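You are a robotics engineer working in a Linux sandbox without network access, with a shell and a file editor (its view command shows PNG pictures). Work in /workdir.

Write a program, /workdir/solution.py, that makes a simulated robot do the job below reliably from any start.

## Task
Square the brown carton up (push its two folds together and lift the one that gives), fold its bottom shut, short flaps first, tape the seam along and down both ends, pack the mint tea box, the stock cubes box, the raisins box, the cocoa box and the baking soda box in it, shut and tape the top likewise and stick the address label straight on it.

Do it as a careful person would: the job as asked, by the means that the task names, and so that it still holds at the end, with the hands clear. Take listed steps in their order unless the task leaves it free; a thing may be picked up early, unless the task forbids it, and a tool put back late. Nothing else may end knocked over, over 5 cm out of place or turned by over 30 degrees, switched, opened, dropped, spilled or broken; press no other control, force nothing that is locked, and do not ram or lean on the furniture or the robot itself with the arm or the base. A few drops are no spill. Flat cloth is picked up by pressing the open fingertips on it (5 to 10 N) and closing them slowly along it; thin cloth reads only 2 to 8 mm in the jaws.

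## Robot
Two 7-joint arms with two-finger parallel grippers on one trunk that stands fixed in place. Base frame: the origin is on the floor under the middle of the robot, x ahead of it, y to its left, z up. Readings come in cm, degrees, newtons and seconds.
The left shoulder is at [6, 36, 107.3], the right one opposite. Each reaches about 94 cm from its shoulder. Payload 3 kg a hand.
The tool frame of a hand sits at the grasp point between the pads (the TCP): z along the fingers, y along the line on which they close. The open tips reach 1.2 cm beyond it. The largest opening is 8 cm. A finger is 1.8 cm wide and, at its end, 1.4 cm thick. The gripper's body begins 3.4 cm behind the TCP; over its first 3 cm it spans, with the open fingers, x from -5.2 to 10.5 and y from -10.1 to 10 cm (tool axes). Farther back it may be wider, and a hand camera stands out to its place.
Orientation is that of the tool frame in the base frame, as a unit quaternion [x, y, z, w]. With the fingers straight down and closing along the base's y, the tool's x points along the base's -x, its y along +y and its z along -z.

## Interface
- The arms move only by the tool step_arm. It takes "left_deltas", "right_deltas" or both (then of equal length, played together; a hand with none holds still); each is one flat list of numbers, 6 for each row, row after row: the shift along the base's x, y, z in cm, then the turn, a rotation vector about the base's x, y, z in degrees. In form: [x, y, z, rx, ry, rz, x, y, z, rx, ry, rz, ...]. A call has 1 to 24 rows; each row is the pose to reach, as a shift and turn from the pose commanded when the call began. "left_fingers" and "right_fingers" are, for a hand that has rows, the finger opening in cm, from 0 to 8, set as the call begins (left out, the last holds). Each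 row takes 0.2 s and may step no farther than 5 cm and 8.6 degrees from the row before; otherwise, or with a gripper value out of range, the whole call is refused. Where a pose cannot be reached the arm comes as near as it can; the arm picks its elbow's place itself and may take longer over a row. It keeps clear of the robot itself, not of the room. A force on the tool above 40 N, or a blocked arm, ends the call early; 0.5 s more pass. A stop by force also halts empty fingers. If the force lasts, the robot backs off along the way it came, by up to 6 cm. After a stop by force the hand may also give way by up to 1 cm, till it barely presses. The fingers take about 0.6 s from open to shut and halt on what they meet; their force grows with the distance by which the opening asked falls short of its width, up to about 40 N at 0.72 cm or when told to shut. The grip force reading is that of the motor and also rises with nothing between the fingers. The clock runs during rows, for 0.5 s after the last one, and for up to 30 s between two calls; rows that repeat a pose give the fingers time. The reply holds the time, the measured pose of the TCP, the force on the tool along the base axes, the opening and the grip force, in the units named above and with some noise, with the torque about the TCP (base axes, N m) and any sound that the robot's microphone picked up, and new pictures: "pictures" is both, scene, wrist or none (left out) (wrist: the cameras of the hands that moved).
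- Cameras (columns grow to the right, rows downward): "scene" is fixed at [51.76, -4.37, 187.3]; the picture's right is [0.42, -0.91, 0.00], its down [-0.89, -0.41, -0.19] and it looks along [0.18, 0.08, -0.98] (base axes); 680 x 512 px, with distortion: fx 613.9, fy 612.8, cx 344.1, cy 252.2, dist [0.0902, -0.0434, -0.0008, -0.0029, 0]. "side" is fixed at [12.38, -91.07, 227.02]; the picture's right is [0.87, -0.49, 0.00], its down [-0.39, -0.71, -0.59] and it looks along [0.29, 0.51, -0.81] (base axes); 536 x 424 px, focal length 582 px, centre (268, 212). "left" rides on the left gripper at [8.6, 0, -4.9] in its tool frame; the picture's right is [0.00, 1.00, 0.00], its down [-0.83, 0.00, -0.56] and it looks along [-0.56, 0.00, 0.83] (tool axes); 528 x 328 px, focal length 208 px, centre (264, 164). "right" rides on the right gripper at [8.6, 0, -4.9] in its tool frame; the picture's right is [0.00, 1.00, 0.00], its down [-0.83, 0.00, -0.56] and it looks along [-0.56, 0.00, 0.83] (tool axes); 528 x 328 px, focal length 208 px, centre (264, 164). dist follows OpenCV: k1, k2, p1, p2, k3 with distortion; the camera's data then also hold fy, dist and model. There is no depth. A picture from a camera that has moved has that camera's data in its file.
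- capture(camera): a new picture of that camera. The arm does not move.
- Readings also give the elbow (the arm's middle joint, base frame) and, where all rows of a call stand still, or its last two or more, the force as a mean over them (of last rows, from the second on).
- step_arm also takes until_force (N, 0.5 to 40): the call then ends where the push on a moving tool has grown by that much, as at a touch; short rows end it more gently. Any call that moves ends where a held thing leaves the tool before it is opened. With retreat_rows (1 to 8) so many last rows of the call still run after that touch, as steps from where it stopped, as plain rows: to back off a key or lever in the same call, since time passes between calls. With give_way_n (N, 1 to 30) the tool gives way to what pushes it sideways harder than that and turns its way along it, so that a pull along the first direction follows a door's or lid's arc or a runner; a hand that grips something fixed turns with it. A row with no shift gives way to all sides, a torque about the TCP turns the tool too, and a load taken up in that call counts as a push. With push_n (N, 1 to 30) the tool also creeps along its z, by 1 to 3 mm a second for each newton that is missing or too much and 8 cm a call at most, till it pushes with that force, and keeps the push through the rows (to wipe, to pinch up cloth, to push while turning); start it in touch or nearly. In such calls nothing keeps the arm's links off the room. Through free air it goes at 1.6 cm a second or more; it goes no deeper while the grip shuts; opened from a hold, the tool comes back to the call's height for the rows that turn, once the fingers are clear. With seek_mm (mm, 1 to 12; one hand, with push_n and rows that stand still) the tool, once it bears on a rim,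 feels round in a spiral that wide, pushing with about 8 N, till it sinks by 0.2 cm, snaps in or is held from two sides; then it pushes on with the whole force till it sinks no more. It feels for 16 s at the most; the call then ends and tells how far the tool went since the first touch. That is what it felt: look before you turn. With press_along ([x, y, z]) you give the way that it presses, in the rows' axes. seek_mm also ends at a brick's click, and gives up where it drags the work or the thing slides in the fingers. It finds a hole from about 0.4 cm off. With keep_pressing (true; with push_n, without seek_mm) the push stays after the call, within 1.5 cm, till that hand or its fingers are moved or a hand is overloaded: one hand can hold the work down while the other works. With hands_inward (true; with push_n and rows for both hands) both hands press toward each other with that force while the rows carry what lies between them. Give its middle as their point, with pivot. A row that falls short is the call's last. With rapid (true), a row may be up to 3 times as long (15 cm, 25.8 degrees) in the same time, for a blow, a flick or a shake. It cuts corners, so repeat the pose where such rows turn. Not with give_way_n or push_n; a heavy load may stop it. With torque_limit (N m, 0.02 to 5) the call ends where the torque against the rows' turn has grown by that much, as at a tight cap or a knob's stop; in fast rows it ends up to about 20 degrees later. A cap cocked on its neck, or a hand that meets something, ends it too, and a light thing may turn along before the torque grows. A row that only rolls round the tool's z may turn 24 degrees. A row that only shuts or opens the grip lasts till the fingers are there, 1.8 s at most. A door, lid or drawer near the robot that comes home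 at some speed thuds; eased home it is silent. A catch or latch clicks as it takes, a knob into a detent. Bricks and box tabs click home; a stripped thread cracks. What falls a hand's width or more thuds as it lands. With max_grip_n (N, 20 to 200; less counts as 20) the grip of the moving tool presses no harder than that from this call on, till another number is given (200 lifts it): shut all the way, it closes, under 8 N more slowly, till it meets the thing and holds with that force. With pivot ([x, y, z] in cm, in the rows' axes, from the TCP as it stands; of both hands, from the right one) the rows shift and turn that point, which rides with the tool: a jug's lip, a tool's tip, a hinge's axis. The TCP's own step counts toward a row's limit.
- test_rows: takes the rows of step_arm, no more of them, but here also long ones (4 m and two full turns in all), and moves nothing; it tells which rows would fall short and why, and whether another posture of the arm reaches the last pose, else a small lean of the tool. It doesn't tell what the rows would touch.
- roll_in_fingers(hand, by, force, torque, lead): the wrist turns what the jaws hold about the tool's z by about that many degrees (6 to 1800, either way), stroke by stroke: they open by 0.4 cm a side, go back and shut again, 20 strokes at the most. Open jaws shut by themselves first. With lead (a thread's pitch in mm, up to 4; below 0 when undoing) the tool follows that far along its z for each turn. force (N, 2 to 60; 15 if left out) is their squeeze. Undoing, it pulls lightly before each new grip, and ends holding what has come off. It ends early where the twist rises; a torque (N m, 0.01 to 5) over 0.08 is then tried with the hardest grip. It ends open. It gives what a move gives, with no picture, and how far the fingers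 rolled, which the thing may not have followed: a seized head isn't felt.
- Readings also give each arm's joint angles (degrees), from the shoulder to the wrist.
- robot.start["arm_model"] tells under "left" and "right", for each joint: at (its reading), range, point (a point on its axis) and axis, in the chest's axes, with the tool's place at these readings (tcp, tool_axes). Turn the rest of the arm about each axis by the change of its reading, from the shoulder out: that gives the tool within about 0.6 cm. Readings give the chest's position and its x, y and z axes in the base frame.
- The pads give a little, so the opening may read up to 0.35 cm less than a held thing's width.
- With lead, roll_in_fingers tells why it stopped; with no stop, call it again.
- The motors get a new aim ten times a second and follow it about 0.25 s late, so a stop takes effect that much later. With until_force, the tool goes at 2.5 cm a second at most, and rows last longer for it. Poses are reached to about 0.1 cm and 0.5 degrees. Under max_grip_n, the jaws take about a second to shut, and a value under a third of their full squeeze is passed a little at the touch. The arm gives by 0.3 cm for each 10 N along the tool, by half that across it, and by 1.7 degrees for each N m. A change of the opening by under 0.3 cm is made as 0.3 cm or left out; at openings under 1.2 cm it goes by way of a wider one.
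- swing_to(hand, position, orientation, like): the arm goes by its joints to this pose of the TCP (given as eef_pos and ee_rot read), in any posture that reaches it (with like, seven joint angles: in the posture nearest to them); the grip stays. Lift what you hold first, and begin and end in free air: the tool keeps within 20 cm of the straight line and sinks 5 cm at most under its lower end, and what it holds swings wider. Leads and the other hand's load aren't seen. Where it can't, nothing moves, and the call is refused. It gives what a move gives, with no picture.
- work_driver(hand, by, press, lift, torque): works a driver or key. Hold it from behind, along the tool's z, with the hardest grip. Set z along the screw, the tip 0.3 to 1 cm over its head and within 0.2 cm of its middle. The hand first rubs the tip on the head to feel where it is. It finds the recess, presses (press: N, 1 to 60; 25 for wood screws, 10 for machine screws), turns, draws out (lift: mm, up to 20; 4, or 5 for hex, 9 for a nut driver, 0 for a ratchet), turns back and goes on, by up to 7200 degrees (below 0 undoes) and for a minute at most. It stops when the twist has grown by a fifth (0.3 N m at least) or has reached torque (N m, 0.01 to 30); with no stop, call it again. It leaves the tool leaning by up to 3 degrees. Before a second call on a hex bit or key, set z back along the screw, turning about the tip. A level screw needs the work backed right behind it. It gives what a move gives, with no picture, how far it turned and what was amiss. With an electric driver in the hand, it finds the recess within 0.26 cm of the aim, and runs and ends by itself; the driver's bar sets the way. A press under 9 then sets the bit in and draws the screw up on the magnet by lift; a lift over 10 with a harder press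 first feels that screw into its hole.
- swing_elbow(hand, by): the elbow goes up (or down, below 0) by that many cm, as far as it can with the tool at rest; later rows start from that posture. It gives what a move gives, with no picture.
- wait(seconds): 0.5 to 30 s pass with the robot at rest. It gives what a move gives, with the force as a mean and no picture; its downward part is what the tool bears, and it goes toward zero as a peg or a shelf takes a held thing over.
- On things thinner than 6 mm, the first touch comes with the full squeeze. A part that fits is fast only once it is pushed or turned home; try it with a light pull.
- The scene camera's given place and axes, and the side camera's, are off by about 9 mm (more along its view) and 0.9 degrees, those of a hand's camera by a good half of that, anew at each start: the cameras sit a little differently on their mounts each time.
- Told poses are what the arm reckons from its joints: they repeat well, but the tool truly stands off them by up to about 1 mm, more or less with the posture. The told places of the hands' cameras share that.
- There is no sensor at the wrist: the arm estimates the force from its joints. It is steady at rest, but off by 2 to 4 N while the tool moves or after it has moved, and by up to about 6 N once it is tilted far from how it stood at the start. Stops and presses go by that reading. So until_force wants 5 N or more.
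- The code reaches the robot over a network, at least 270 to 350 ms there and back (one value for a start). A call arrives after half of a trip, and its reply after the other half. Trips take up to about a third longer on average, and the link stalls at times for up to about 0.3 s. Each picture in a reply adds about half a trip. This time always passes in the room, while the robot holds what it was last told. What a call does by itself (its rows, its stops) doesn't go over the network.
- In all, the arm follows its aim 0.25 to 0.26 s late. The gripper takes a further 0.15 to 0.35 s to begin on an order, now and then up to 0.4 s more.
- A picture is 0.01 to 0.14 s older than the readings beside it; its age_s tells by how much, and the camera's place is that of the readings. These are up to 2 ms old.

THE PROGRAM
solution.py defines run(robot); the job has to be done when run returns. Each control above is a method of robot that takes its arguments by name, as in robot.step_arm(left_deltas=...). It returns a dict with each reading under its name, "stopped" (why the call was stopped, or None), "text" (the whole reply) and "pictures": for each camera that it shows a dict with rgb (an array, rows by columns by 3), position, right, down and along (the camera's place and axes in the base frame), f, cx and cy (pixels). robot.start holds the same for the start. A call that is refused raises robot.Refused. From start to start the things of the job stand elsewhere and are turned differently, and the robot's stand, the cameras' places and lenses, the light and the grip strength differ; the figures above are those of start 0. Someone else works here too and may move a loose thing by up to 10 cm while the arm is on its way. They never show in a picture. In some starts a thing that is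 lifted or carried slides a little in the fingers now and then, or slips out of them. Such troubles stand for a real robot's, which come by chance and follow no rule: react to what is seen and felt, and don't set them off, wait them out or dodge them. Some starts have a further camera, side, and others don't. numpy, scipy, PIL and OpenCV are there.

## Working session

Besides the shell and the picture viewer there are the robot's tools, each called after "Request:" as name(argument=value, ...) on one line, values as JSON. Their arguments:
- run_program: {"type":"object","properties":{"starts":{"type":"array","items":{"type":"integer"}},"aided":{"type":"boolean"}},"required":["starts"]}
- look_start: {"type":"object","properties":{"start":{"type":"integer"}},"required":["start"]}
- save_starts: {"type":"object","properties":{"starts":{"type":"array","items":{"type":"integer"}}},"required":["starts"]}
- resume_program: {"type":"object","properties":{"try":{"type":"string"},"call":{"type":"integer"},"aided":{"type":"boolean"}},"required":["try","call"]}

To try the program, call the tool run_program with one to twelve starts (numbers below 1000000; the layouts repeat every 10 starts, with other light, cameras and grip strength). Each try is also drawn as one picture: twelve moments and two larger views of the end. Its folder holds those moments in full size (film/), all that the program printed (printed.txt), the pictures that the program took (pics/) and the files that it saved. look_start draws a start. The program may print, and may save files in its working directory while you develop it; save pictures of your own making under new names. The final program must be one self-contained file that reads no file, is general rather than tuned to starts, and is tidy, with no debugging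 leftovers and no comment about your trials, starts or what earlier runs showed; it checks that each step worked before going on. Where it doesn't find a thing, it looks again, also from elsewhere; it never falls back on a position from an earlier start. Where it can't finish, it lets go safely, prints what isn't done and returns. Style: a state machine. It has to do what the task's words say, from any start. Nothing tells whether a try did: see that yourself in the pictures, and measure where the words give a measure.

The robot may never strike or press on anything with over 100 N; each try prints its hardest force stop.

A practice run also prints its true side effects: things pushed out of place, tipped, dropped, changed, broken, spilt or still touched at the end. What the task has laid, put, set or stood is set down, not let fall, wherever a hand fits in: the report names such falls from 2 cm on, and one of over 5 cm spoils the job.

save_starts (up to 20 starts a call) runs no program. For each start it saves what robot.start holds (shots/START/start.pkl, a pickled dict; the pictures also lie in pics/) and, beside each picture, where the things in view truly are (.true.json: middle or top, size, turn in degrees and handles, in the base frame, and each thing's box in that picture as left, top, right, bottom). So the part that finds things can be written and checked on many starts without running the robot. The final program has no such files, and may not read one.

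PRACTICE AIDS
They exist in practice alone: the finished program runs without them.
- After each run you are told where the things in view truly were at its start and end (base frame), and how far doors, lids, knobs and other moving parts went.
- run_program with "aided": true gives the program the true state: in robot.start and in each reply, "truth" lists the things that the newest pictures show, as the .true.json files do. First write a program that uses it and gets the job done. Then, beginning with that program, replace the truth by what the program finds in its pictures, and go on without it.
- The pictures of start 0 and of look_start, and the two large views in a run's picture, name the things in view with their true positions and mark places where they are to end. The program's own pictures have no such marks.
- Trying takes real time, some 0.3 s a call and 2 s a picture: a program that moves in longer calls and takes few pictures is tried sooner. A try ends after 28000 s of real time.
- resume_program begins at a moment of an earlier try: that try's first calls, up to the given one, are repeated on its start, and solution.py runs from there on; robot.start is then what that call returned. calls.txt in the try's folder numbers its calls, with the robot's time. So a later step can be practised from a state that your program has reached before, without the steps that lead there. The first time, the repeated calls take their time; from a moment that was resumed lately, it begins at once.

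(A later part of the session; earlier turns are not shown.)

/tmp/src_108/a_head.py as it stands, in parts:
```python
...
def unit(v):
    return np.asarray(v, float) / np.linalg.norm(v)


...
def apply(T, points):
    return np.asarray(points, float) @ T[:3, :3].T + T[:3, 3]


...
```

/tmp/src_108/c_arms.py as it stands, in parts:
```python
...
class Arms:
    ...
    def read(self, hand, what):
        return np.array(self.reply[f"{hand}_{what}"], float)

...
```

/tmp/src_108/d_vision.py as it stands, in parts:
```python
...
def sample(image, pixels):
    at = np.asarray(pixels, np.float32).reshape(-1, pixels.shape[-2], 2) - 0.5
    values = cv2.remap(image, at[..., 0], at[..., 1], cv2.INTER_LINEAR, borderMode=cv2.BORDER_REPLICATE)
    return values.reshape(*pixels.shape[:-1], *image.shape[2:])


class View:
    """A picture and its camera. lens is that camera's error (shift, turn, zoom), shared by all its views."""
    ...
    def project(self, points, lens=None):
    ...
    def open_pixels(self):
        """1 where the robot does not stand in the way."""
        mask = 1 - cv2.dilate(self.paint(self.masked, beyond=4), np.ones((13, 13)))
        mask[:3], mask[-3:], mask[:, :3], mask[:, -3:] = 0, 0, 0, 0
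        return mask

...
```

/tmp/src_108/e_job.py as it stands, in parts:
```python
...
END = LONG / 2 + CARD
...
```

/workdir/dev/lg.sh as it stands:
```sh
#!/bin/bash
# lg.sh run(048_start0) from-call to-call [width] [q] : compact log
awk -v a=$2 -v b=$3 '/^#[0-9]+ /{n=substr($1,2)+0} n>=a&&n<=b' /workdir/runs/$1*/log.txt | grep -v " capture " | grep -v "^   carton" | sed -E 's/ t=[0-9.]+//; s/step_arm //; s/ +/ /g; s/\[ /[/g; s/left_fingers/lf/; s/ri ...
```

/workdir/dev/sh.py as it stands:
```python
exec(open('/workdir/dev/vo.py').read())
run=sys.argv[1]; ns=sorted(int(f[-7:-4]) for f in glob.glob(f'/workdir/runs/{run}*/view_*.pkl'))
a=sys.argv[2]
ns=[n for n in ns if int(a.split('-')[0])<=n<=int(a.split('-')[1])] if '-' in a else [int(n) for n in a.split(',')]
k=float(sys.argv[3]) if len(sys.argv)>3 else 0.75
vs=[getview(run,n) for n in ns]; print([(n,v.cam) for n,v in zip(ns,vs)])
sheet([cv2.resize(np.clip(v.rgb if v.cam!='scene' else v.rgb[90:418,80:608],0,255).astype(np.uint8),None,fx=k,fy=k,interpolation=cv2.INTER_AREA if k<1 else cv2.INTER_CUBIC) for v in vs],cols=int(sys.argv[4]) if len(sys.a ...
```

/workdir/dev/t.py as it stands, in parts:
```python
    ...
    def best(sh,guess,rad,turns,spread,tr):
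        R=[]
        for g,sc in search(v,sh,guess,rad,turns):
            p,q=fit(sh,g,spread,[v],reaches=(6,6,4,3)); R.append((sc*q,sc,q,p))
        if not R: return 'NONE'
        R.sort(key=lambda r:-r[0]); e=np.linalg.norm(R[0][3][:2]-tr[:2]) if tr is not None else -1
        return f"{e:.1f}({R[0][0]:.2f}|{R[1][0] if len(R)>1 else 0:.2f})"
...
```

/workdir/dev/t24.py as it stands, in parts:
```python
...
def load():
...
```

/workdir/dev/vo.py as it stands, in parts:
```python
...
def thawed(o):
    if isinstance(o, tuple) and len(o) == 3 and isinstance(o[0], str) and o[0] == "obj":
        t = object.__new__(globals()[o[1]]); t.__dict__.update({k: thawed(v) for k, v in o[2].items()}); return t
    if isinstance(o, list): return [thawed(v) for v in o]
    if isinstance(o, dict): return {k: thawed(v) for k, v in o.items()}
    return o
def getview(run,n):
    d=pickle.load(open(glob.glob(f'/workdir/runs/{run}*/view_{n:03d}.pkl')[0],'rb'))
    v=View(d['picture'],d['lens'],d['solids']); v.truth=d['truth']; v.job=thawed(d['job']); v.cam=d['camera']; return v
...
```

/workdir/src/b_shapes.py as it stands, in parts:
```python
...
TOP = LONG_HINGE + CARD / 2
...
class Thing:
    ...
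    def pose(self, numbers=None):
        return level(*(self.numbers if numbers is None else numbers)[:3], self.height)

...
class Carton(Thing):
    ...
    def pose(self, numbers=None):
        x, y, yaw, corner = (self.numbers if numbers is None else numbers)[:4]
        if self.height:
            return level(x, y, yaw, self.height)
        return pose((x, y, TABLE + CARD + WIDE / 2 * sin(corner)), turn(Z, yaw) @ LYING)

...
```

View /workdir/v/a.png

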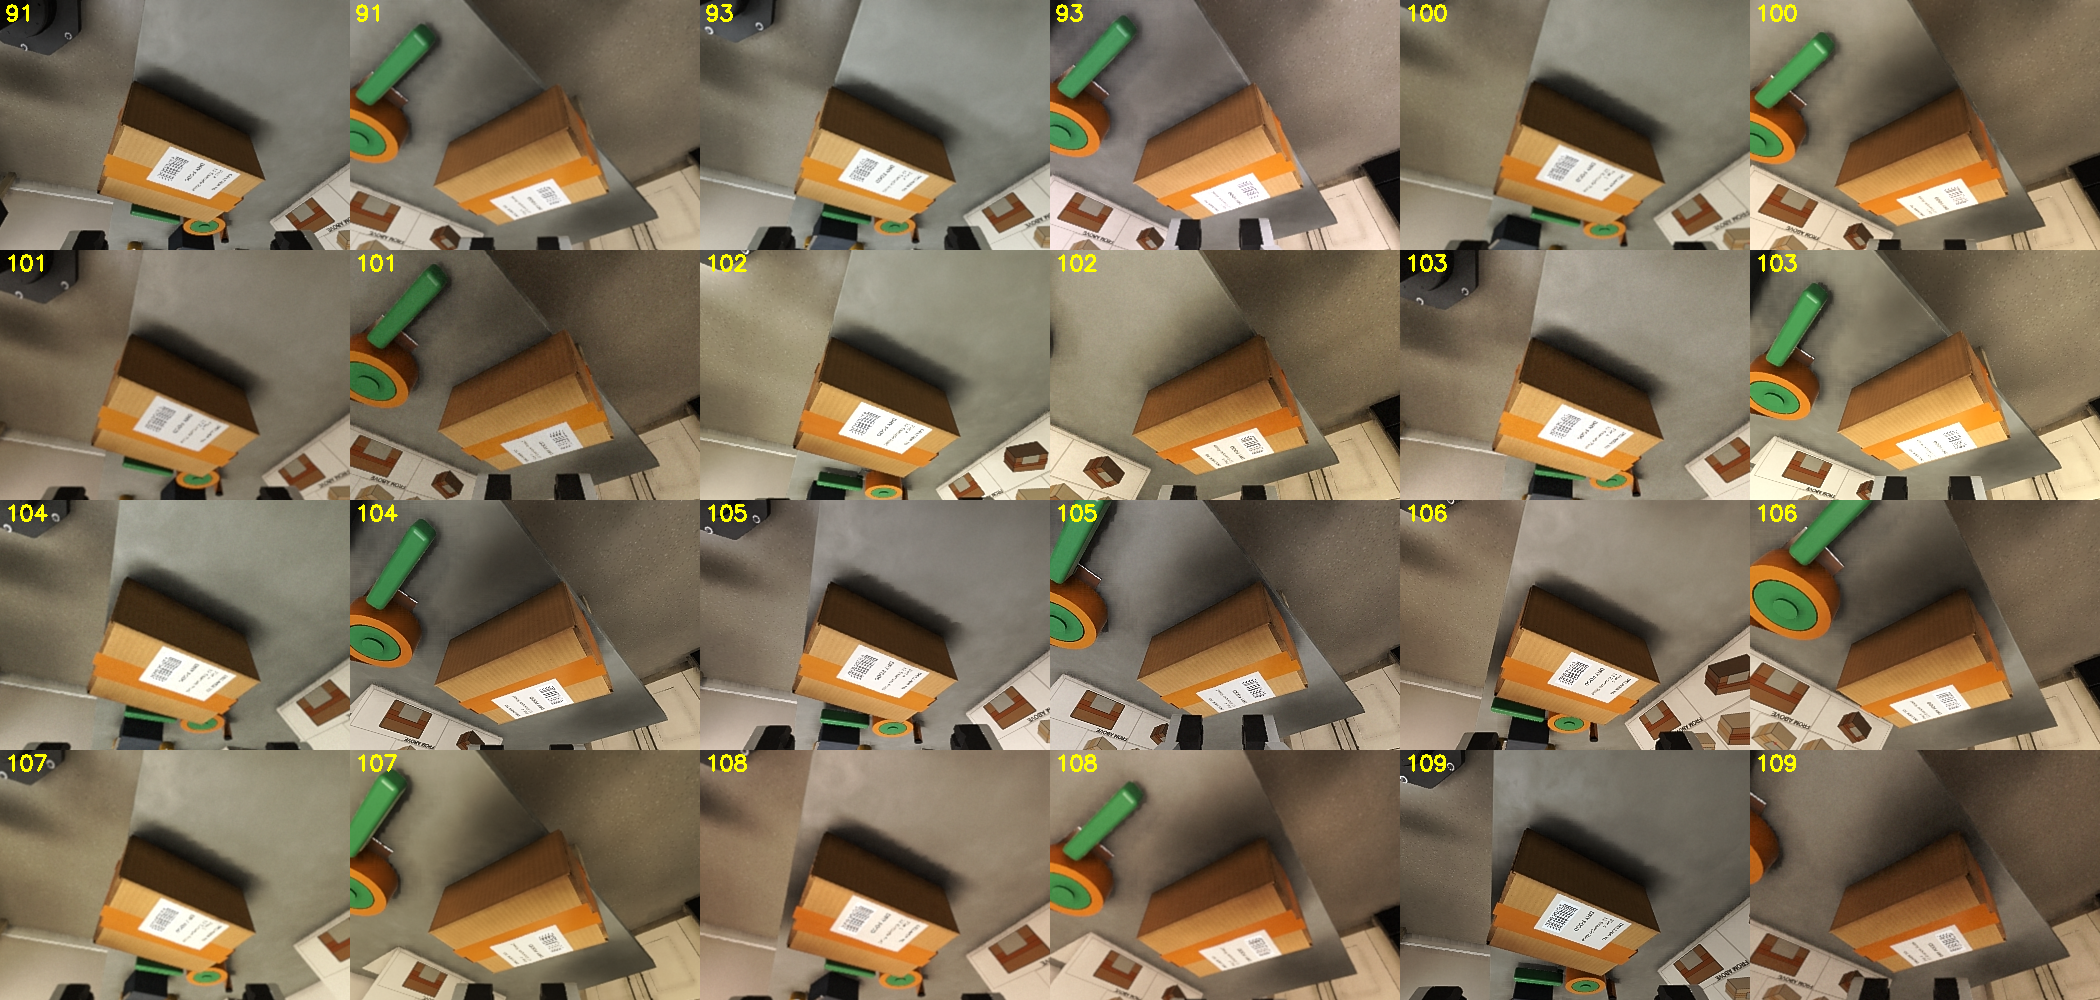

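```bash
cd /workdir; dev/lg.sh 108_start102 349 387 150 | grep -v "fit " | head -50; echo; dev/lg.sh 108_start107 96 121 150 | grep -v "fit " | head -40; python3 dev/sh.py 108_start102 399-407 0.8 4
```

```text
#350 |r p=[74.5 -31.6 78.5] F=[-0.1 0.9 -4.9] 
== start_tape
#351 |r p=[82.5 -22.4 98.9] F=[-2.2 -0.5 -7.1] 
#352 |r p=[82.9 -22.0 97.5] F=[-2.0 -0.6 -5.4] 
#353 |r p=[82.9 -22.0 97.5] F=[-2.7 -0.6 -5.6] 
#354 swing_elbow hand=right by=25 |r p=[82.9 -21.9 97.4] F=[-2.3 0.2 -5.1] right hand OOR: row 1
#356 lf=4.0 |l p=[58.1 -1.8 92.8] F=[-0.9 0.0 -1.9] 
#357 |l p=[58.1 -1.9 85.9] F=[0.8 1.0 10.6] 
#361 |r p=[85.2 -4.4 97.5] F=[-0.8 -1.3 -5.9] 
#363 |r p=[83.0 -4.1 97.5] F=[-1.1 0.5 -4.8] 
#364 |r p=[80.7 -3.8 97.5] F=[3.8 -0.4 -6.1] heard: rip
#365 |r p=[80.1 -3.8 102.5] F=[1.4 -1.0 -4.9] heard: rip
== tape_seam
#366 |r p=[77.8 -3.6 104.9] F=[-2.0 -0.2 -5.9] 
#368 until_force=6 |r p=[77.8 -3.5 104.1] F=[-1.3 -0.9 -3.3] heard: rip ; stopped in row 12 TOUCH
#369 |r p=[71.9 -2.7 104.0] F=[-0.5 0.6 3.4] heard: rip, rip
#370 |l p=[73.5 1.6 88.0] F=[-0.7 -0.9 -1.0] 
#371 |l p=[73.4 1.5 88.0] F=[-1.4 -3.4 0.5] 
#372 swing_elbow hand=left by=25 |l p=[73.5 1.4 88.1] F=[-0.7 -2.4 -0.8] left hand OOR: row 1
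#373 |l p=[73.3 1.5 86.0] F=[-6.1 -0.5 15.8] 
#375 |r p=[59.1 -0.8 103.7] F=[-0.9 -0.8 5.4] heard: rip, rip, rip
== end_tape
#376 |r p=[35.9 1.2 89.9] F=[-1.5 -0.2 -5.4] 
#377 |l p=[70.6 -3.5 86.0] F=[-7.4 -0.8 11.3] 
#381 |r p=[36.5 1.0 89.9] F=[-3.0 -0.5 -5.8] 
#382 |r p=[38.0 0.8 85.9] F=[-9.3 1.3 -3.8] heard: rip, rip, snap, rip
#384 |r p=[47.4 0.0 96.3] F=[-5.0 0.2 -5.8] heard: snap
#385 |r p=[44.8 0.4 96.3] F=[-0.9 -0.8 -5.0] 
#386 |l p=[73.3 18.3 94.0] F=[-2.2 -3.8 0.2] 
== return_gun
#387 |r p=[74.4 -31.8 85.5] F=[0.7 0.4 -4.3] 

#97 |r p=[74.8 -22.5 78.5] F=[-0.5 -0.2 -4.1] 
== start_tape
#98 |r p=[82.1 -21.4 97.5] F=[1.2 0.0 -4.3] 
#99 |r p=[82.1 -21.4 97.4] F=[1.3 0.3 -4.2] 
#100 swing_elbow hand=right by=25 |r p=[82.1 -21.3 97.5] F=[1.0 -0.3 -3.8] right hand OOR: row 1
#102 lf=4.0 |l p=[58.1 -0.2 100.3] F=[-0.1 -1.0 0.9] 
#103 |l p=[58.1 -0.2 93.3] F=[0.6 -1.6 10.0] 
#107 |r p=[84.9 -3.4 104.8] F=[1.9 -1.1 -3.0] 
#109 |r p=[82.6 -3.2 103.9] F=[1.6 -0.2 -3.6] 
#110 |r p=[80.4 -3.0 103.9] F=[8.6 -0.2 -3.3] 
#111 |r p=[83.2 -3.2 103.9] F=[0.8 0.2 -4.4] 
#112 |r p=[82.7 -3.2 103.9] F=[2.5 0.2 -5.0] 
#113 |r p=[79.9 -2.9 104.0] F=[8.5 -0.7 -4.4] 
#114 |r p=[83.2 -3.3 103.8] F=[1.0 -0.3 -3.1] 
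#115 |r p=[82.5 -4.2 103.9] F=[1.6 0.4 -3.4] 
#116 |r p=[79.8 -4.0 104.0] F=[9.3 -1.2 -3.2] 
#117 |r p=[83.0 -4.2 103.8] F=[1.1 0.5 -3.7] 
#118 |r p=[82.9 -2.2 103.9] F=[2.6 -1.2 -2.9] 
#119 |r p=[80.1 -2.0 103.9] F=[10.1 -1.7 -4.0] 
#120 |r p=[83.4 -2.3 103.8] F=[2.2 -1.2 -4.5] 
!! the tape does not stick
== recover
#121 |l p=[36.0 34.1 105.6] F=[-0.2 0.5 0.6] 
[(399, 'left'), (400, 'right'), (401, 'scene'), (404, 'left'), (407, 'right')]
```

View /workdir/v/a.png

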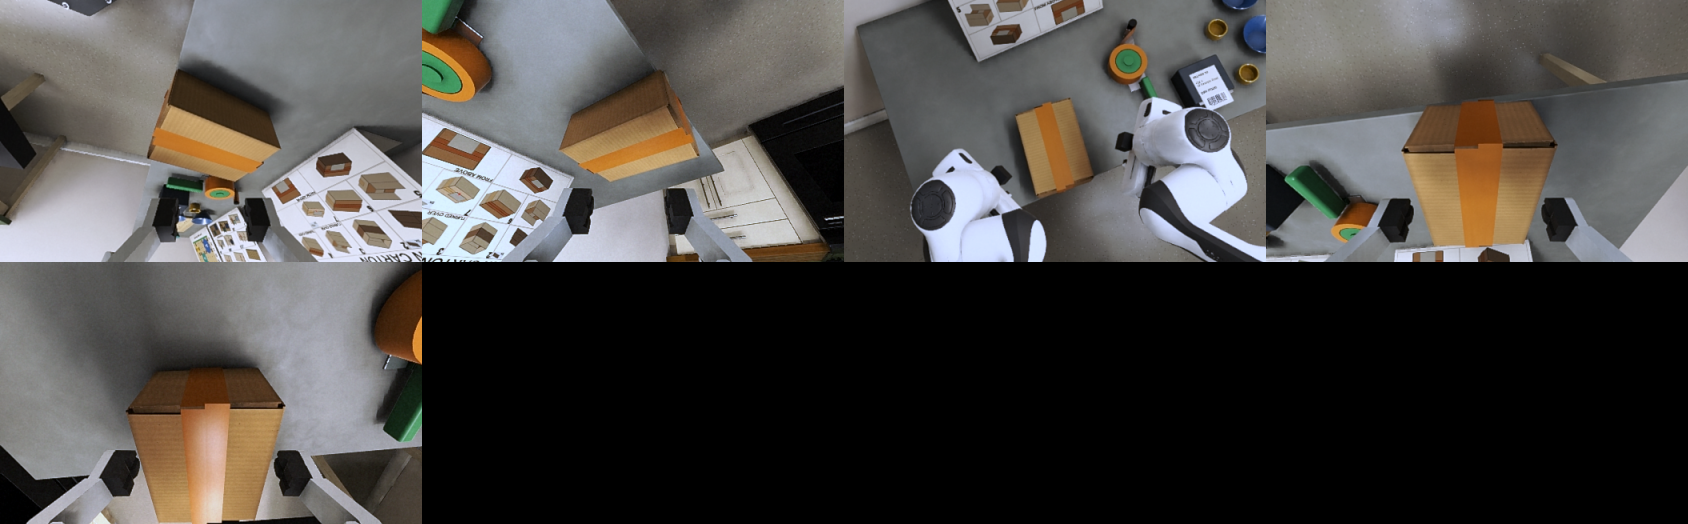

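```bash
cd /workdir/dev; cat > t77.py <<'EOF'
exec(open('/workdir/dev/vo.py').read())
import os,re
def contrasts(carton,views):
    places = [((x, 0, TOP), Z) for x in range(-10, 11, 2)]
    places += [((end * END, 0, TOP - depth), end * X) for end in (-1, 1) for depth in (1.5, 3.7)]
    out=[]
    for point, normal in places:
        across, c = apply(carton.pose(), point + np.outer((-1, 0, 1, -5, -4, 4, 5), Y)), []
        for view in views:
            pixels, facing = view.project(across), unit(view.told[:3, 3] - across[1]) @ carton.pose()[:3, :3] @ normal
            if facing > 0.3 and sample(view.open_pixels(), pixels).min() > 0.5:
                red, _, blue = np.log(sample(view.rgb, pixels) + 8).T
                c.append(np.median((red - blue)[:3]) - np.median((red - blue)[3:]))
            else: c.append(np.nan)
        out.append(c)
    return np.array(out)
for d in sorted(glob.glob('/workdir/runs/10[5-8]_start*')):
    run=os.path.basename(d)
    st=sorted((int(os.path.basename(f)[6:9]),os.path.basename(f)[10:-4]) for f in glob.glob(d+'/state_*'))
    vs=sorted(int(f[-7:-4]) for f in glob.glob(d+'/view_*'))
    o=[]
    for (a,n),(b,m) in zip(st,st[1:]):
        if n=='check_tape':
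            ids=[v for v in vs if a<v<=b]
            if len(ids)<5: continue
            V=[getview(run+'/../'+run,k) if 0 else None for k in ids]
            V=[]
            for k in ids:
                q=pickle.load(open(f'{d}/view_{k:03d}.pkl','rb')); v=View(q['picture'],q['lens'],q['solids']); v.job=thawed(q['job']); V.append(v)
            c=contrasts(V[-1].job.carton,V); best=np.nanmax(np.c_[c,np.full(len(c),-9)],axis=1)
            o.append(f"{best[:11].min():.2f}@{best[:11].argmin()} ends {best[11:].round(2)}")
            if best[best>-9].min()<0.2: print(run,a,ids); print(c.T)
    print(run,' | '.join(o))
EOF
python3 t77.py 2>&1 | cut -c1-170
```

```text
105_start70 0.80@1 ends [1.03 1.06 0.74 0.7 ] | 0.84@2 ends [0.92 0.92 0.83 0.82]
105_start71 0.81@5 ends [1.07 1.01 0.77 0.7 ] | 0.85@5 ends [0.99 0.87 0.85 0.82]
105_start72 0.76@1 ends [1.03 0.94 0.85 0.67]
105_start73 0.81@10 ends [1.18 1.06 0.78 0.86] | 0.85@3 ends [1.01 1.02 0.81 0.72]
105_start74 0.80@5 ends [1.09 0.99 0.94 0.84] | 0.83@1 ends [1.06 1.05 0.86 0.87]
105_start75 0.80@1 ends [1.01 0.97 0.73 0.76] | 0.81@9 ends [1.03 0.93 0.81 0.71]
105_start76 0.78@1 ends [0.95 0.97 0.72 0.69] | 0.81@2 ends [1.03 1.01 0.85 0.69]
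105_start77 0.79@1 ends [1.05 1.05 0.82 0.65] | 0.80@1 ends [0.95 0.9  0.74 0.79]
105_start78 0.83@9 ends [1.01 1.   0.8  0.79] | 0.86@4 ends [1.11 0.92 1.02 0.82]
105_start79 0.82@5 ends [0.93 1.05 0.84 0.82] | 0.85@6 ends [1.   0.91 0.74 0.87]
106_start80 0.79@6 ends [1.12 1.07 0.8  0.76] | 0.82@2 ends [0.99 0.93 0.86 0.76]
106_start81 0.81@7 ends [1.13 1.1  0.75 0.76] | 0.84@4 ends [1.14 1.07 0.91 0.89]
106_start82 0.74@3 ends [0.95 0.9  0.77 0.71] | 0.77@3 ends [1.05 1.   0.89 0.8 ]
106_start83 0.86@5 ends [1.04 1.06 0.91 0.72] | 0.86@2 ends [1.06 1.01 0.87 0.83]
106_start84 0.83@3 ends [1.08 1.02 0.96 0.77] | 0.83@1 ends [1.01 1.01 0.73 0.88]
106_start85 0.78@1 ends [1.1  1.05 0.85 0.79] | 0.79@1 ends [1.06 1.05 0.83 0.79]
106_start86 0.82@5 ends [0.9  0.93 0.86 0.72] | 0.82@3 ends [1.02 0.95 0.84 0.83]
106_start87 0.78@5 ends [1.08 0.99 0.91 0.75] | 0.83@1 ends [1.03 1.03 0.94 0.77]
106_start88 0.77@1 ends [1.   0.95 0.86 0.64] | 0.82@9 ends [1.06 0.92 0.75 0.69]
106_start89 323 [325, 326, 327, 331, 334]
[[ 0.78  0.73  0.8   0.81  0.87  0.79  0.79  0.81  0.72  0.72  0.8    nan   nan   nan   nan]
 [ 1.    0.75  0.6   0.55  0.68  0.74  0.8   0.84  0.83  0.82  0.87   nan   nan   nan   nan]
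 [ 0.83  0.89  0.97  1.    0.73  0.7   0.72  0.77  0.74  0.76  0.89   nan   nan   nan   nan]
 [ 0.74  0.72  0.82  0.87  0.76  0.75  0.75  0.66  0.62  0.59  0.65 -0.02 -0.01   nan   nan]
 [  nan -0.53 -0.55 -0.52 -0.57 -0.52 -0.45 -0.51 -0.45 -0.47 -0.2    nan   nan  0.74  0.62]]
106_start89 446 [448, 449, 450, 453, 456]
[[ 0.78  0.78  0.83  0.71  0.86  0.79  0.83  0.81  0.71  0.7   0.78   nan   nan   nan   nan]
 [ 1.11  0.9   0.62  0.52  0.65  0.76  0.81  0.85  0.84  0.81  0.84   nan   nan   nan   nan]
 [ 0.81  0.93  0.97  0.97  1.07  0.73  0.74  0.76  0.76  0.76  0.87   nan   nan   nan   nan]
 [ 0.67  0.78  0.76  0.74  0.78  0.82  0.67  0.68  0.64  0.63  0.58 -0.04 -0.01   nan   nan]
 [  nan -0.58 -0.62 -0.57 -0.59 -0.48 -0.47 -0.5  -0.46 -0.48 -0.24   nan   nan  0.79  0.76]]
106_start89 0.79@5 ends [-0.02 -0.01  0.74  0.62] | 0.81@9 ends [-0.04 -0.01  0.79  0.76]
107_start90 0.81@4 ends [0.99 0.91 0.7  0.64] | 0.78@10 ends [1.11 0.99 0.81 0.76]
107_start91 
107_start92 0.77@1 ends [0.93 0.87 0.78 0.63] | 0.75@2 ends [1.03 0.98 0.8  0.76]
107_start93 0.84@9 ends [1.02 1.05 0.79 0.74]
107_start94 0.80@1 ends [1.09 1.07 0.81 0.73] | 0.85@2 ends [1.03 0.83 0.88 0.83]
107_start95 0.81@3 ends [1.1  0.94 0.78 0.75] | 0.83@2 ends [1.   1.08 0.79 0.71]
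107_start96 0.79@1 ends [1.12 1.01 0.78 0.66] | 0.83@1 ends [1.12 1.02 0.86 0.81]
107_start97 0.81@1 ends [0.98 0.89 0.87 0.6 ] | 0.82@10 ends [1.01 1.04 1.01 0.77]
107_start98 0.80@3 ends [1.12 1.04 0.81 0.68] | 0.78@2 ends [1.15 0.95 0.96 0.69]
107_start99 0.78@5 ends [0.9  0.88 0.78 0.7 ] | 0.81@2 ends [1.   0.93 0.84 0.83]
108_start100 0.81@1 ends [1.04 0.98 0.82 0.84] | 0.84@2 ends [1.18 1.13 0.78 0.78]
108_start101 0.80@10 ends [1.24 1.02 1.   0.75] | 0.83@10 ends [1.08 0.98 0.94 0.92]
108_start102 397 [399, 400, 401, 404, 407]
[[ 0.72  0.75  0.8   0.79  0.8   0.8   0.79  0.78  0.72  0.69  0.74   nan   nan   nan   nan]
 [ 1.05  0.88  0.77  0.65  0.68  0.74  0.79  0.85  0.84  0.81  0.81   nan   nan   nan   nan]
 [ 0.48  0.44  0.52  0.55  0.57  0.63  0.7   0.71  0.74  0.78  0.78   nan   nan   nan   nan]
 [ 0.68  0.63  0.68  0.74  0.75  0.73  0.7   0.69  0.67  0.62  0.73  1.07  0.96   nan   nan]
 [  nan -0.47 -0.47 -0.46 -0.38 -0.28 -0.25 -0.35 -0.41 -0.41 -0.18   nan   nan  0.16  0.97]]
108_start102 0.74@3 ends [0.96 0.94 0.69 0.74] | 0.79@3 ends [1.07 0.96 0.16 0.97] | 0.79@7 ends [1.05 1.04 0.29 0.87]
108_start103 0.85@3 ends [1.12 1.05 0.84 0.81] | 0.85@2 ends [1.02 1.07 0.86 0.82]
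108_start104 0.82@9 ends [1.02 0.99 0.75 0.72] | 0.85@2 ends [0.95 1.04 0.8  0.83]
108_start105 0.78@10 ends [0.94 0.98 0.85 0.82] | 0.73@10 ends [1.   0.95 0.85 0.75]
108_start106 0.76@1 ends [1.09 0.99 0.75 0.72] | 0.82@5 ends [1.15 1.03 0.89 0.76]
108_start107 0.77@1 ends [1.07 1.07 0.84 0.76] | 0.75@1 ends [1.09 1.06 0.88 0.77]
108_start108 0.77@1 ends [1.08 0.92 0.77 0.72] | 0.83@5 ends [1.13 1.   1.01 0.89]
108_start109 0.83@5 ends [1.01 0.97 0.84 0.48] | 0.79@1 ends [0.99 0.86 0.83 0.72]
108_start91 0.83@1 ends [1.06 1.04 0.77 0.67] | 0.83@2 ends [1.01 1.   0.82 0.81]
108_start93 0.81@8 ends [1.03 1.04 0.83 0.73] | 0.87@9 ends [1.08 1.03 0.74 0.72]
```

```bash
cd /workdir; for s in 108_start100 108_start109 108_start101 108_start104 107_start95; do echo $s; awk '/== take_label/{f=1} /== lay_label/{f=0} f' runs/$s/log.txt | grep -v "fit " | grep -E "^#|carton" | sed -n 6,14p | cut -c1-190; grep "fit .*label\|fit label" runs/$s/log.txt | tail -2 | cut -c1-150; done
```

```text
108_start100
#453 step_arm  t=1062.5 |r n=12 p=[ 58.  -38.9  82.8] F=[-1.7 -1.8 -0.5] M=[-0.08, -0.07, 0.48] o=3.01 q=[-13, 26, 20, 144, 41, -24, -119] 
#454 step_arm right_fingers=1.4 t=1065.3 |r n=4 p=[ 58.  -38.9  82.8] F=[-0.7 -0.6  2.1] M=[-0.15, -0.18, 0.46] o=1.47 q=[-14, 26, 21, 144, 40, -24, -118] stops so far: 1, the hardest at 40 
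#455 step_arm right_fingers=1.4 t=1067.4 |r n=6 p=[ 58.2 -39.   83.9] F=[-0.7 -1.8 -0.6] M=[-0.05, -0.19, 0.36] o=1.38 q=[-13, 24, 19, 144, 42, -21, -120] stops so far: 1, the hardest at 40 
#456 step_arm right_fingers=0.0 t=1069.5 |r n=4 p=[ 58.4 -39.   84. ] F=[ 2.1 -2.3  2.6] M=[0.03, -0.18, 0.22] o=0.03 q=[-13, 24, 19, 144, 41, -22, -120] stops so far: 1, the hardest at 40 N
#457 step_arm right_fingers=0.0 t=1071.3 |r n=4 p=[ 58.3 -39.   84.1] F=[-1.1 -2.1 -0.7] M=[-0.04, -0.19, 0.31] o=0.03 q=[-12, 23, 19, 144, 42, -21, -120] stops so far: 1, the hardest at 40 
#458 step_arm  t=1073.6 |r n=7 p=[ 58.  -39.   87.6] F=[ 0.2 -1.7 -1.4] M=[-0.01, -0.12, 0.16] o=0.03 q=[-4, 16, 12, 145, 48, -15, -124] stops so far: 1, the hardest at 40 N
#459 step_arm  t=1076.4 |r n=10 p=[ 53.9 -38.2  96.4] F=[-0.3 -2.4 -1.7] M=[-0.09, -0.28, 0.38] o=0.03 q=[-14, -2, 22, 160, 34, -22, -107] stops so far: 1, the hardest at 40 N
#460 capture camera=right
   carton [67.6 -1.7 -5.8 93.  90.  90.  90.  90. ] {} cpu 0.2
    fit label 1 views [ 62.2 -39.1 -10.2] -> [ 62.3 -39.8 -10.7] 0.85
    fit label 3 views [67.8  1.7 -5.3] -> [67.   1.9 -5.3] 1.00
108_start109
#427 step_arm  t=978.7 |r n=12 p=[ 57.2 -43.2  82.7] F=[-1.  -2.   2.8] M=[-0.04, 0.09, 0.09] o=3.01 q=[6, 27, -25, 144, -45, -25, -56] 
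#428 step_arm right_fingers=1.4 t=980.9 |r n=4 p=[ 57.2 -43.1  82.8] F=[-0.2 -0.5  4.3] M=[0.02, -0.13, 0.02] o=1.45 q=[6, 26, -25, 144, -45, -25, -56] 
#429 step_arm right_fingers=1.4 t=983.0 |r n=6 p=[ 57.6 -43.2  83.9] F=[-0.3 -0.2  1.1] M=[0.09, 0.1, 0.06] o=1.41 q=[4, 24, -23, 143, -48, -23, -55] 
#430 step_arm right_fingers=0.0 t=984.8 |r n=4 p=[ 57.8 -43.2  84.2] F=[ 4.1 -1.3  5.9] M=[0.32, -0.04, 0.08] o=0.03 q=[4, 24, -23, 143, -48, -23, -55] 
#431 step_arm right_fingers=0.0 t=985.9 |r n=4 p=[ 57.6 -43.2  84.2] F=[-0.1 -0.7  4.3] M=[0.17, 0.14, 0.06] o=0.03 q=[4, 24, -23, 143, -48, -23, -55] stops so far: 1, the hardest at 40 N ; 
#432 step_arm  t=988.2 |r n=7 p=[ 57.3 -43.1  87.5] F=[ 0.  -0.1  2.2] M=[0.0, 0.11, -0.04] o=0.03 q=[-4, 17, -16, 144, -57, -17, -49] stops so far: 1, the hardest at 40 N
#433 step_arm  t=991.1 |r n=10 p=[ 53.1 -43.2  96.4] F=[ 0.9 -1.7  1.1] M=[0.23, 0.08, 0.21] o=0.03 q=[10, -2, -29, 161, -33, -23, -75] stops so far: 1, the hardest at 40 N
#434 capture camera=right
   carton [ 65.2  -2.  -12.6  91.6  90.   90.   90.   90. ] {} cpu 0.2
    fit label 1 views [ 61.7 -42.8   0.1] -> [ 61.6 -43.1   0.4] 0.98
    fit label 3 views [ 65.9   1.3 -12.5] -> [ 65.8   1.5 -12.7] 1.00
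108_start101
#450 step_arm  t=993.1 |r n=12 p=[ 69.7 -33.4  82.6] F=[ 0.5 -0.1 -1.5] M=[-0.28, -0.1, 0.38] o=3.04 q=[13, 34, -6, 125, 19, -8, -96] 
#451 step_arm right_fingers=1.4 t=995.1 |r n=4 p=[ 69.6 -33.4  83. ] F=[-3.8 -3.4  5.6] M=[0.28, 0.28, -0.07] o=1.27 q=[13, 34, -7, 125, 19, -9, -96] 
#452 step_arm right_fingers=1.4 t=997.1 |r n=6 p=[ 70.1 -33.4  83.9] F=[-0.3 -2.6 -3.3] M=[0.12, -0.2, 0.27] o=1.52 q=[13, 33, -7, 124, 18, -7, -96] 
#453 step_arm right_fingers=0.0 t=999.1 |r n=4 p=[ 70.1 -33.4  83.9] F=[-0.8 -1.7  0. ] M=[0.29, 0.02, 0.28] o=0.05 q=[13, 33, -7, 124, 18, -7, -96] 
#454 step_arm right_fingers=0.0 t=1000.8 |r n=4 p=[ 70.1 -33.4  84.2] F=[ 0.6  0.1 -1.2] M=[0.05, 0.09, 0.1] o=0.05 q=[13, 32, -8, 125, 18, -7, -96] 
#455 step_arm  t=1003.0 |r n=7 p=[ 69.8 -33.4  87.6] F=[ 0.3 -2.3 -1.5] M=[0.17, 0.01, 0.35] o=0.05 q=[19, 28, -12, 126, 26, -3, -102] 
#456 step_arm  t=1005.8 |r n=10 p=[ 65.6 -33.   96.5] F=[ 0.5 -2.  -3. ] M=[0.19, -0.06, 0.3] o=0.05 q=[24, 13, -15, 140, 26, -15, -103] 
#457 capture camera=right
   carton [ 61.3   3.9 -11.3  92.5  90.   90.   90.   90. ] {} cpu 0.2
    fit label 1 views [ 74.3 -33.4  -4.8] -> [ 74.1 -33.7  -4.6] 0.96
    fit label 3 views [ 61.9   7.3 -11. ] -> [ 61.3   7.5 -10.8] 0.96
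108_start104
#451 step_arm  t=1053.7 |r n=12 p=[ 56.9 -33.   82.7] F=[-3.6  2.4  0.2] M=[-0.15, 0.27, -0.08] o=3.0 q=[-7, 24, 16, 148, 23, -23, -108] 
#452 step_arm right_fingers=1.4 t=1056.1 |r n=4 p=[ 57.1 -33.   82.7] F=[ 0.1 -0.5  1. ] M=[0.11, 0.11, 0.1] o=1.39 q=[-7, 24, 16, 148, 23, -23, -108] 
#453 step_arm right_fingers=1.4 t=1058.2 |r n=6 p=[ 57.5 -33.   83.9] F=[ 1.8  2.  -0.9] M=[-0.12, 0.17, -0.16] o=1.39 q=[-6, 22, 15, 148, 24, -21, -109] 
#454 step_arm right_fingers=0.0 t=1060.2 |r n=4 p=[ 58.  -32.9  84.6] F=[9.7 5.5 9.6] M=[-0.06, -0.43, 0.0] o=0.17 q=[-6, 22, 15, 148, 24, -22, -108] 
#455 step_arm right_fingers=0.0 t=1061.9 |r n=4 p=[ 58.1 -32.9  84.7] F=[14.4  4.1  6.8] M=[-0.31, -0.24, -0.24] o=0.13 q=[-6, 21, 15, 148, 24, -22, -108] 
#456 step_arm  t=1064.1 |r n=7 p=[ 57.2 -33.   87.6] F=[0.9 0.9 1.2] M=[-0.02, 0.21, 0.08] o=0.03 q=[-2, 14, 12, 150, 27, -15, -110] 
#457 step_arm  t=1067.0 |r n=10 p=[ 52.9 -33.   96.5] F=[1.4 2.7 1.4] M=[-0.25, 0.36, -0.04] o=0.03 q=[-10, -4, 17, 164, 9, -22, -92] 
#458 capture camera=right
   carton [ 63.2   0.8 -10.9  92.3  90.   90.   90.   90. ] {} cpu 0.1
    fit label 1 views [ 61.7 -32.8   0.2] -> [ 61.5 -33.    0.3] 0.98
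    fit label 3 views [ 63.6   4.3 -10.5] -> [ 64.3   4.2 -10.7] 1.00
107_start95
#479 step_arm  t=1054.6 |r n=12 p=[ 57.1 -38.1  82.6] F=[ 0.9  1.2 -0.5] M=[-0.04, -0.09, -0.01] o=3.03 q=[1, 23, -6, 149, -13, -23, -81] 
#480 step_arm right_fingers=1.4 t=1057.1 |r n=4 p=[ 57.1 -38.1  83.1] F=[5.8 0.9 5.9] M=[-0.07, -0.22, -0.11] o=1.05 q=[1, 23, -7, 149, -13, -23, -82] stops so far: 1, the hardest at 40 N ; 
#481 step_arm right_fingers=1.4 t=1059.0 |r n=5 p=[ 57.4 -38.1  83.5] F=[ 1.4  0.4 -0.8] M=[0.06, 0.06, -0.13] o=1.35 q=[1, 22, -6, 149, -13, -20, -81] stops so far: 1, the hardest at 40 N
#482 step_arm right_fingers=0.0 t=1060.8 |r n=4 p=[ 57.9 -38.1  83.9] F=[12.6 -0.7  7. ] M=[0.09, -0.37, 0.01] o=0.06 q=[1, 22, -6, 148, -13, -21, -81] stops so far: 1, the hardest at 40 N
#483 step_arm right_fingers=0.0 t=1062.4 |r n=4 p=[ 57.5 -38.1  84. ] F=[3.9 0.2 3.6] M=[-0.06, 0.05, -0.11] o=0.03 q=[1, 21, -6, 149, -13, -20, -81] stops so far: 1, the hardest at 40 N
#484 step_arm  t=1064.6 |r n=7 p=[ 57.1 -38.1  87.2] F=[ 0.9  1.5 -0.1] M=[-0.26, -0.02, -0.16] o=0.03 q=[-1, 14, -5, 151, -15, -15, -80] stops so far: 1, the hardest at 40 N
#485 step_arm  t=1067.4 |r n=10 p=[ 52.9 -38.2  96. ] F=[0.6 2.3 0.3] M=[-0.07, -0.12, -0.2] o=0.03 q=[2, -4, -8, 164, -11, -22, -85] stops so far: 1, the hardest at 40 N
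#486 capture camera=right
   carton [ 63.6  -1.  -11.6  92.2  90.   90.   90.   90. ] {} cpu 0.2
    fit label 1 views [ 61.7 -37.8   0.1] -> [ 61.5 -38.1   0.2] 0.95
    fit label 3 views [ 64.2   2.4 -11.4] -> [ 63.6   2.6 -10.9] 1.00
```

```bash
cd /workdir; dev/lg.sh 108_start100 244 318 190 | grep -v "fit " | head -80; grep -E "^#(286|353) " runs/108_start100/log.txt runs/108_start107/log.txt | cut -c1-520; dev/lg.sh 108_start107 346 374 190 | grep -v "fit " | head -40
```

```text
#244 |l p=[67.0 -2.0 91.] F=[2.1 2.0 -0.9] 
== pack
#245 lf=0.0 |l p=[93.6 38.1 88.2] F=[-1.0 -0.1 -1.6] 
#247 until_force=15 |l p=[93.6 38.0 80.2] F=[-0.9 0.9 0.2] 
#248 until_force=6 |l p=[93.7 38.0 78.7] F=[-0.6 0.0 -0.3] stopped in row 7 TOUCH
#249 push_n=13 press_along=[0, 0, -1] keep_pressing=True |l p=[93.7 38.0 78.7] F=[-4.9 1.2 13.3] 
#250 push_n=13 press_along=[0, 0, -1] keep_pressing=True |l p=[89.8 37.9 78.7] F=[3.5 1.1 12.8] 
#251 |l p=[89.6 38.1 83.7] F=[-0.6 0.6 -1.0] 
== pack
#252 lf=8.0 |l p=[89.2 37.4 95.6] F=[0.3 1.0 -0.3] 
#253 lf=8.0 |l p=[89.2 37.4 84.5] F=[0.2 0.9 -0.3] 
#255 |l p=[89.5 37.5 79.6] F=[-1.3 -0.2 0.0] 
#256 until_force=10 |l p=[89.6 37.5 77.6] F=[-0.2 1.2 1.1] stopped in row 5 TOUCH
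!! the fingers do not get round the raisins box
== recover
#257 |l p=[38.4 34.2 104.6] F=[2.0 0.5 -1.8] |r p=[36.0 -34.0 106.] F=[-1.1 -1.3 0.3] 
#258 |l p=[35.9 34.1 106.0] F=[0.4 0.3 0.1] |r p=[36.0 -34.0 106.] F=[-1.0 -1.4 0.3] 
== find_box
#259 |l p=[35.9 34.1 106.0] F=[0.1 0.5 0.3] |r p=[36.0 -34.0 106.] F=[-1.1 -1.5 0.4] 
#261 |l p=[82.5 37.2 95.7] F=[0.8 0.3 1.1] 
#263 |l p=[86.0 43.4 95.2] F=[0.7 2.0 -0.1] 
== pack
#265 lf=8.0 |l p=[89.3 37.4 84.6] F=[-0.6 0.7 0.0] 
#267 |l p=[89.4 37.6 79.6] F=[-0.9 0.7 0.6] 
#268 until_force=10 |l p=[89.5 37.6 77.5] F=[0.0 0.8 -0.5] stopped in row 5 TOUCH
!! the fingers do not get round the raisins box
== recover
#269 |l p=[38.4 34.1 104.7] F=[1.2 0.6 -0.6] |r p=[36.0 -34.0 106.] F=[-0.5 -1.5 0.2] 
#270 |l p=[35.8 34.0 106.1] F=[1.2 1.9 -1.0] |r p=[36.0 -34.0 106.] F=[-0.6 -1.0 0.9] 
== find_box
#271 |l p=[35.8 34.0 106.1] F=[1.2 1.2 -0.8] |r p=[36.0 -34.0 106.] F=[-0.7 -1.2 0.6] 
#273 |l p=[83.6 38.8 95.1] F=[0.8 1.5 -1.8] 
#275 |l p=[85.0 46.2 95.2] F=[0.9 1.3 -1.5] 
== pack
#277 lf=8.0 |l p=[89.2 37.5 84.5] F=[-0.8 1.0 -0.9] 
#279 |l p=[89.3 37.5 79.6] F=[-0.8 1.5 -0.3] 
#280 until_force=10 |l p=[89.5 37.6 77.2] F=[2.6 1.6 7.9] 
#281 lf=0.0 |l p=[89.4 37.5 77.0] F=[0.4 1.2 7.0] 
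#282 |l p=[89.3 37.6 81.5] F=[-0.8 0.3 -1.9] 
#283 |l p=[76.3 28.2 79.6] F=[2.9 1.2 -1.5] 
#284 until_force=7 |l p=[76.3 28.2 77.0] F=[1.9 2.2 -0.8] stopped in row 17 TOUCH
#285 lf=8.0 |l p=[76.3 28.2 77.0] F=[1.7 2.2 -1.1] 
#286 |l p=[77.4 27.1 80.1] F=[1.3 1.1 -0.4] left hand OOR: row 3 (row 3: the arm is stretched; short by 1.5 cm and 0.0 degrees)
!! a move ended early: out of reach
== recover
#287 |l p=[77.2 27.1 94.3] F=[1.3 2.0 -0.7] |r p=[36.0 -34.0 106.] F=[-0.9 -1.2 0.4] left hand OOR: row 4 (row 4: the arm is stretched; short by 1.0 cm and 0.0 degrees)
#288 |l p=[77.0 27.2 96.2] F=[1.0 2.8 -1.5] left hand OOR: row 1 (row 1: the arm is stretched; short by 1.0 cm and 0.0 degrees)
#289 swing_to hand=left |l p=[36.0 42.0 106.] F=[0.8 1.9 0.1] 
#290 |l p=[36.0 34.0 106.1] F=[-0.3 2.0 -0.9] 
#291 |r p=[36.0 -34.0 106.] F=[0.0 -1.3 0.5] 
== find_box
#292 |l p=[36.0 34.0 106.] F=[0.1 1.5 -1.2] |r p=[36.0 -34.0 106.] F=[0.0 -1.3 0.5] 
#294 |l p=[69.6 29.7 95.0] F=[1.0 1.2 -0.9] 
#296 |l p=[73.1 35.8 95.1] F=[0.7 0.0 -0.1] 
== pack
#298 lf=6.6 |l p=[74.0 26.8 85.4] F=[-0.7 0.6 -0.3] 
#300 |l p=[74.3 26.8 80.4] F=[-0.4 0.2 -0.7] 
#301 until_force=10 |l p=[74.2 26.9 77.3] F=[-1.0 0.4 0.2] 
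#302 lf=0.0 |l p=[74.2 26.9 77.3] F=[-0.8 1.4 -0.3] 
#303 |l p=[74.2 26.8 82.3] F=[-1.3 1.1 -1.8] 
#305 |l p=[70.6 12.5 97.6] F=[0.5 1.2 -0.8] 
#306 |l p=[67.1 -1.9 92.7] F=[1.7 1.8 -2.8] 
#308 until_force=18 |l p=[67.0 -1.9 82.5] F=[2.2 1.3 -1.1] 
#309 |l p=[66.9 -3.4 82.4] F=[1.6 2.9 -1.2] 
#310 until_force=14 |l p=[66.9 -3.4 81.1] F=[1.5 0.9 -0.8] 
#311 |l p=[66.9 -3.4 81.1] F=[1.6 1.0 -0.9] 
#312 until_force=6 |l p=[66.9 -3.4 80.3] F=[2.3 1.7 0.2] stopped in row 7 TOUCH
#313 lf=6.6 |l p=[66.9 -3.4 80.3] F=[2.2 1.7 -0.4] 
#314 |l p=[67.0 -1.9 91.7] F=[1.6 1.4 -1.1] 
== pack
#315 lf=7.0 |l p=[72.2 25.7 96.2] F=[0.1 0.8 -0.4] 
#316 lf=7.0 |l p=[74.4 37.7 86.1] F=[0.0 1.3 0.5] 
== pack
#318 lf=7.0 |l p=[79.0 38.0 86.1] F=[-1.0 1.8 -1.0] 
runs/108_start100/log.txt:#286 step_arm  t=673.7 |l n=3 p=[77.4 27.1 80.1] F=[ 1.3  1.1 -0.4] M=[-0.07, -0.04, 0.02] o=8.0 q=[16, 79, -14, 29, -2, 96, -35] left hand out of reach, approached as far as the arm can: row 3 (row 3: the arm is stretched; short by 1.5 cm and 0.0 degrees)
runs/108_start100/log.txt:#353 step_arm until_force=14 t=823.8 |l n=5 p=[67.  -3.3 84. ] F=[ 0.   1.2 -2.4] M=[-0.21, -0.12, 0.16] o=4.58 q=[24, 45, 6, 91, 32, 39, 88] 
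runs/108_start107/log.txt:#286 step_arm  t=672.2 |l n=13 p=[67.2 -1.7 92.1] F=[-2.6  0.6  0.4] M=[0.08, -0.31, 0.16] o=4.75 q=[46, 38, -23, 92, 50, 52, 81] 
runs/108_start107/log.txt:#353 step_arm  t=815.1 |l n=21 p=[54.9 -1.  86.1] F=[-0.3  3.1  4.2] M=[0.06, -0.31, 0.2] o=7.99 q=[41, 25, -4, 122, -19, 21, -28] |r n=21 p=[79.3 -1.8 88.1] F=[-1.5 -2.   6. ] M=[-0.1, 0.02, 0.13] o=7.96 q=[18, 59, 13, 58, -19, 57, -63] left hand out of reach, approached as far as the arm can: row 11 (row 11: the arm would meet the other arm; short by 0.3 cm and 0.0 degrees)
#346 |l p=[60.1 14.7 100.5] F=[0.4 0.1 -0.8] |r p=[57.3 -15.1 100.6] F=[-0.1 -0.2 -0.3] 
== fold_short_flaps
#350 rf=8.0 lf=8.0 |l p=[46.2 0.5 94.4] F=[-0.5 0.3 1.0] |r p=[86.3 -2.5 98.8] F=[0.2 0.2 1.4] 
#352 |l p=[46.2 0.5 89.4] F=[0.2 1.1 0.9] |r p=[86.4 -2.5 93.8] F=[0.8 0.3 0.7] 
#353 |l p=[54.9 -1.0 86.1] F=[-0.3 3.1 4.2] |r p=[79.3 -1.8 88.1] F=[-1.5 -2.0 6.0] left hand OOR: row 11 (row 11: the arm would meet the other arm; short by 0.3 cm and 0.0 degrees)
!! a move ended early: out of reach
== recover
#354 |l p=[54.8 -1.1 93.5] F=[0.0 0.2 2.3] |r p=[79.4 -1.8 95.6] F=[0.7 0.9 0.3] left hand OOR: row 3 (row 3: the arm would meet the other arm; short by 2.7 cm and 0.0 degrees)
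#355 |l p=[54.9 -1.1 95.6] F=[-1.1 -1.3 0.0] |r p=[79.4 -1.8 96.0] F=[-0.1 0.0 0.7] left hand OOR: row 1 (row 1: the arm would meet the other arm; short by 0.7 cm and 0.0 degrees)
#356 |l p=[54.9 -1.1 95.8] F=[-0.8 -1.0 0.1] left hand OOR: row 1 (row 1: the arm would meet the other arm; short by 0.6 cm and 0.0 degrees)
#357 |l p=[54.9 -1.1 95.8] F=[-0.7 -1.0 0.2] left hand OOR: row 1 (row 1: the arm would meet the other arm; short by 2.8 cm and 0.0 degrees)
#358 swing_to hand=left |l p=[36.0 41.9 106.0] F=[-2.4 -0.9 -0.2] 
#359 |l p=[36.0 34.0 106.1] F=[1.2 -0.6 -1.4] 
#360 |r p=[36.0 -34.0 106.] F=[0.1 0.5 1.1] 
#361 |l p=[60.0 14.3 100.6] F=[-0.8 -1.1 -0.9] |r p=[57.2 -15.3 100.6] F=[1.6 0.4 -0.1] 
== fold_short_flaps
#365 rf=8.0 lf=8.0 |l p=[45.6 0.6 93.9] F=[-0.7 -0.9 -0.1] |r p=[87.1 -2.7 98.1] F=[-0.5 0.5 0.5] 
#367 |l p=[45.7 0.6 88.9] F=[0.2 0.0 1.6] |r p=[87.1 -2.7 93.3] F=[-0.9 0.8 0.6] 
#368 |l p=[54.0 -1.8 80.7] F=[4.3 0.5 1.5] |r p=[80.2 -1.1 82.2] F=[-3.2 -1.8 1.9] 
#369 wait seconds=8 |l p=[53.9 -1.8 80.7] F=[3.9 0.7 1.5] |r p=[80.2 -1.1 82.2] F=[-2.9 -1.1 1.9] 
#370 |l p=[45.7 0.6 93.9] F=[0.4 -0.9 0.0] |r p=[87.1 -2.8 98.2] F=[-0.7 0.1 1.2] 
#371 |l p=[60.2 14.3 100.6] F=[1.1 -1.0 0.8] |r p=[57.2 -15.3 100.6] F=[0.1 1.3 0.1] 
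== fold_long_flaps
```

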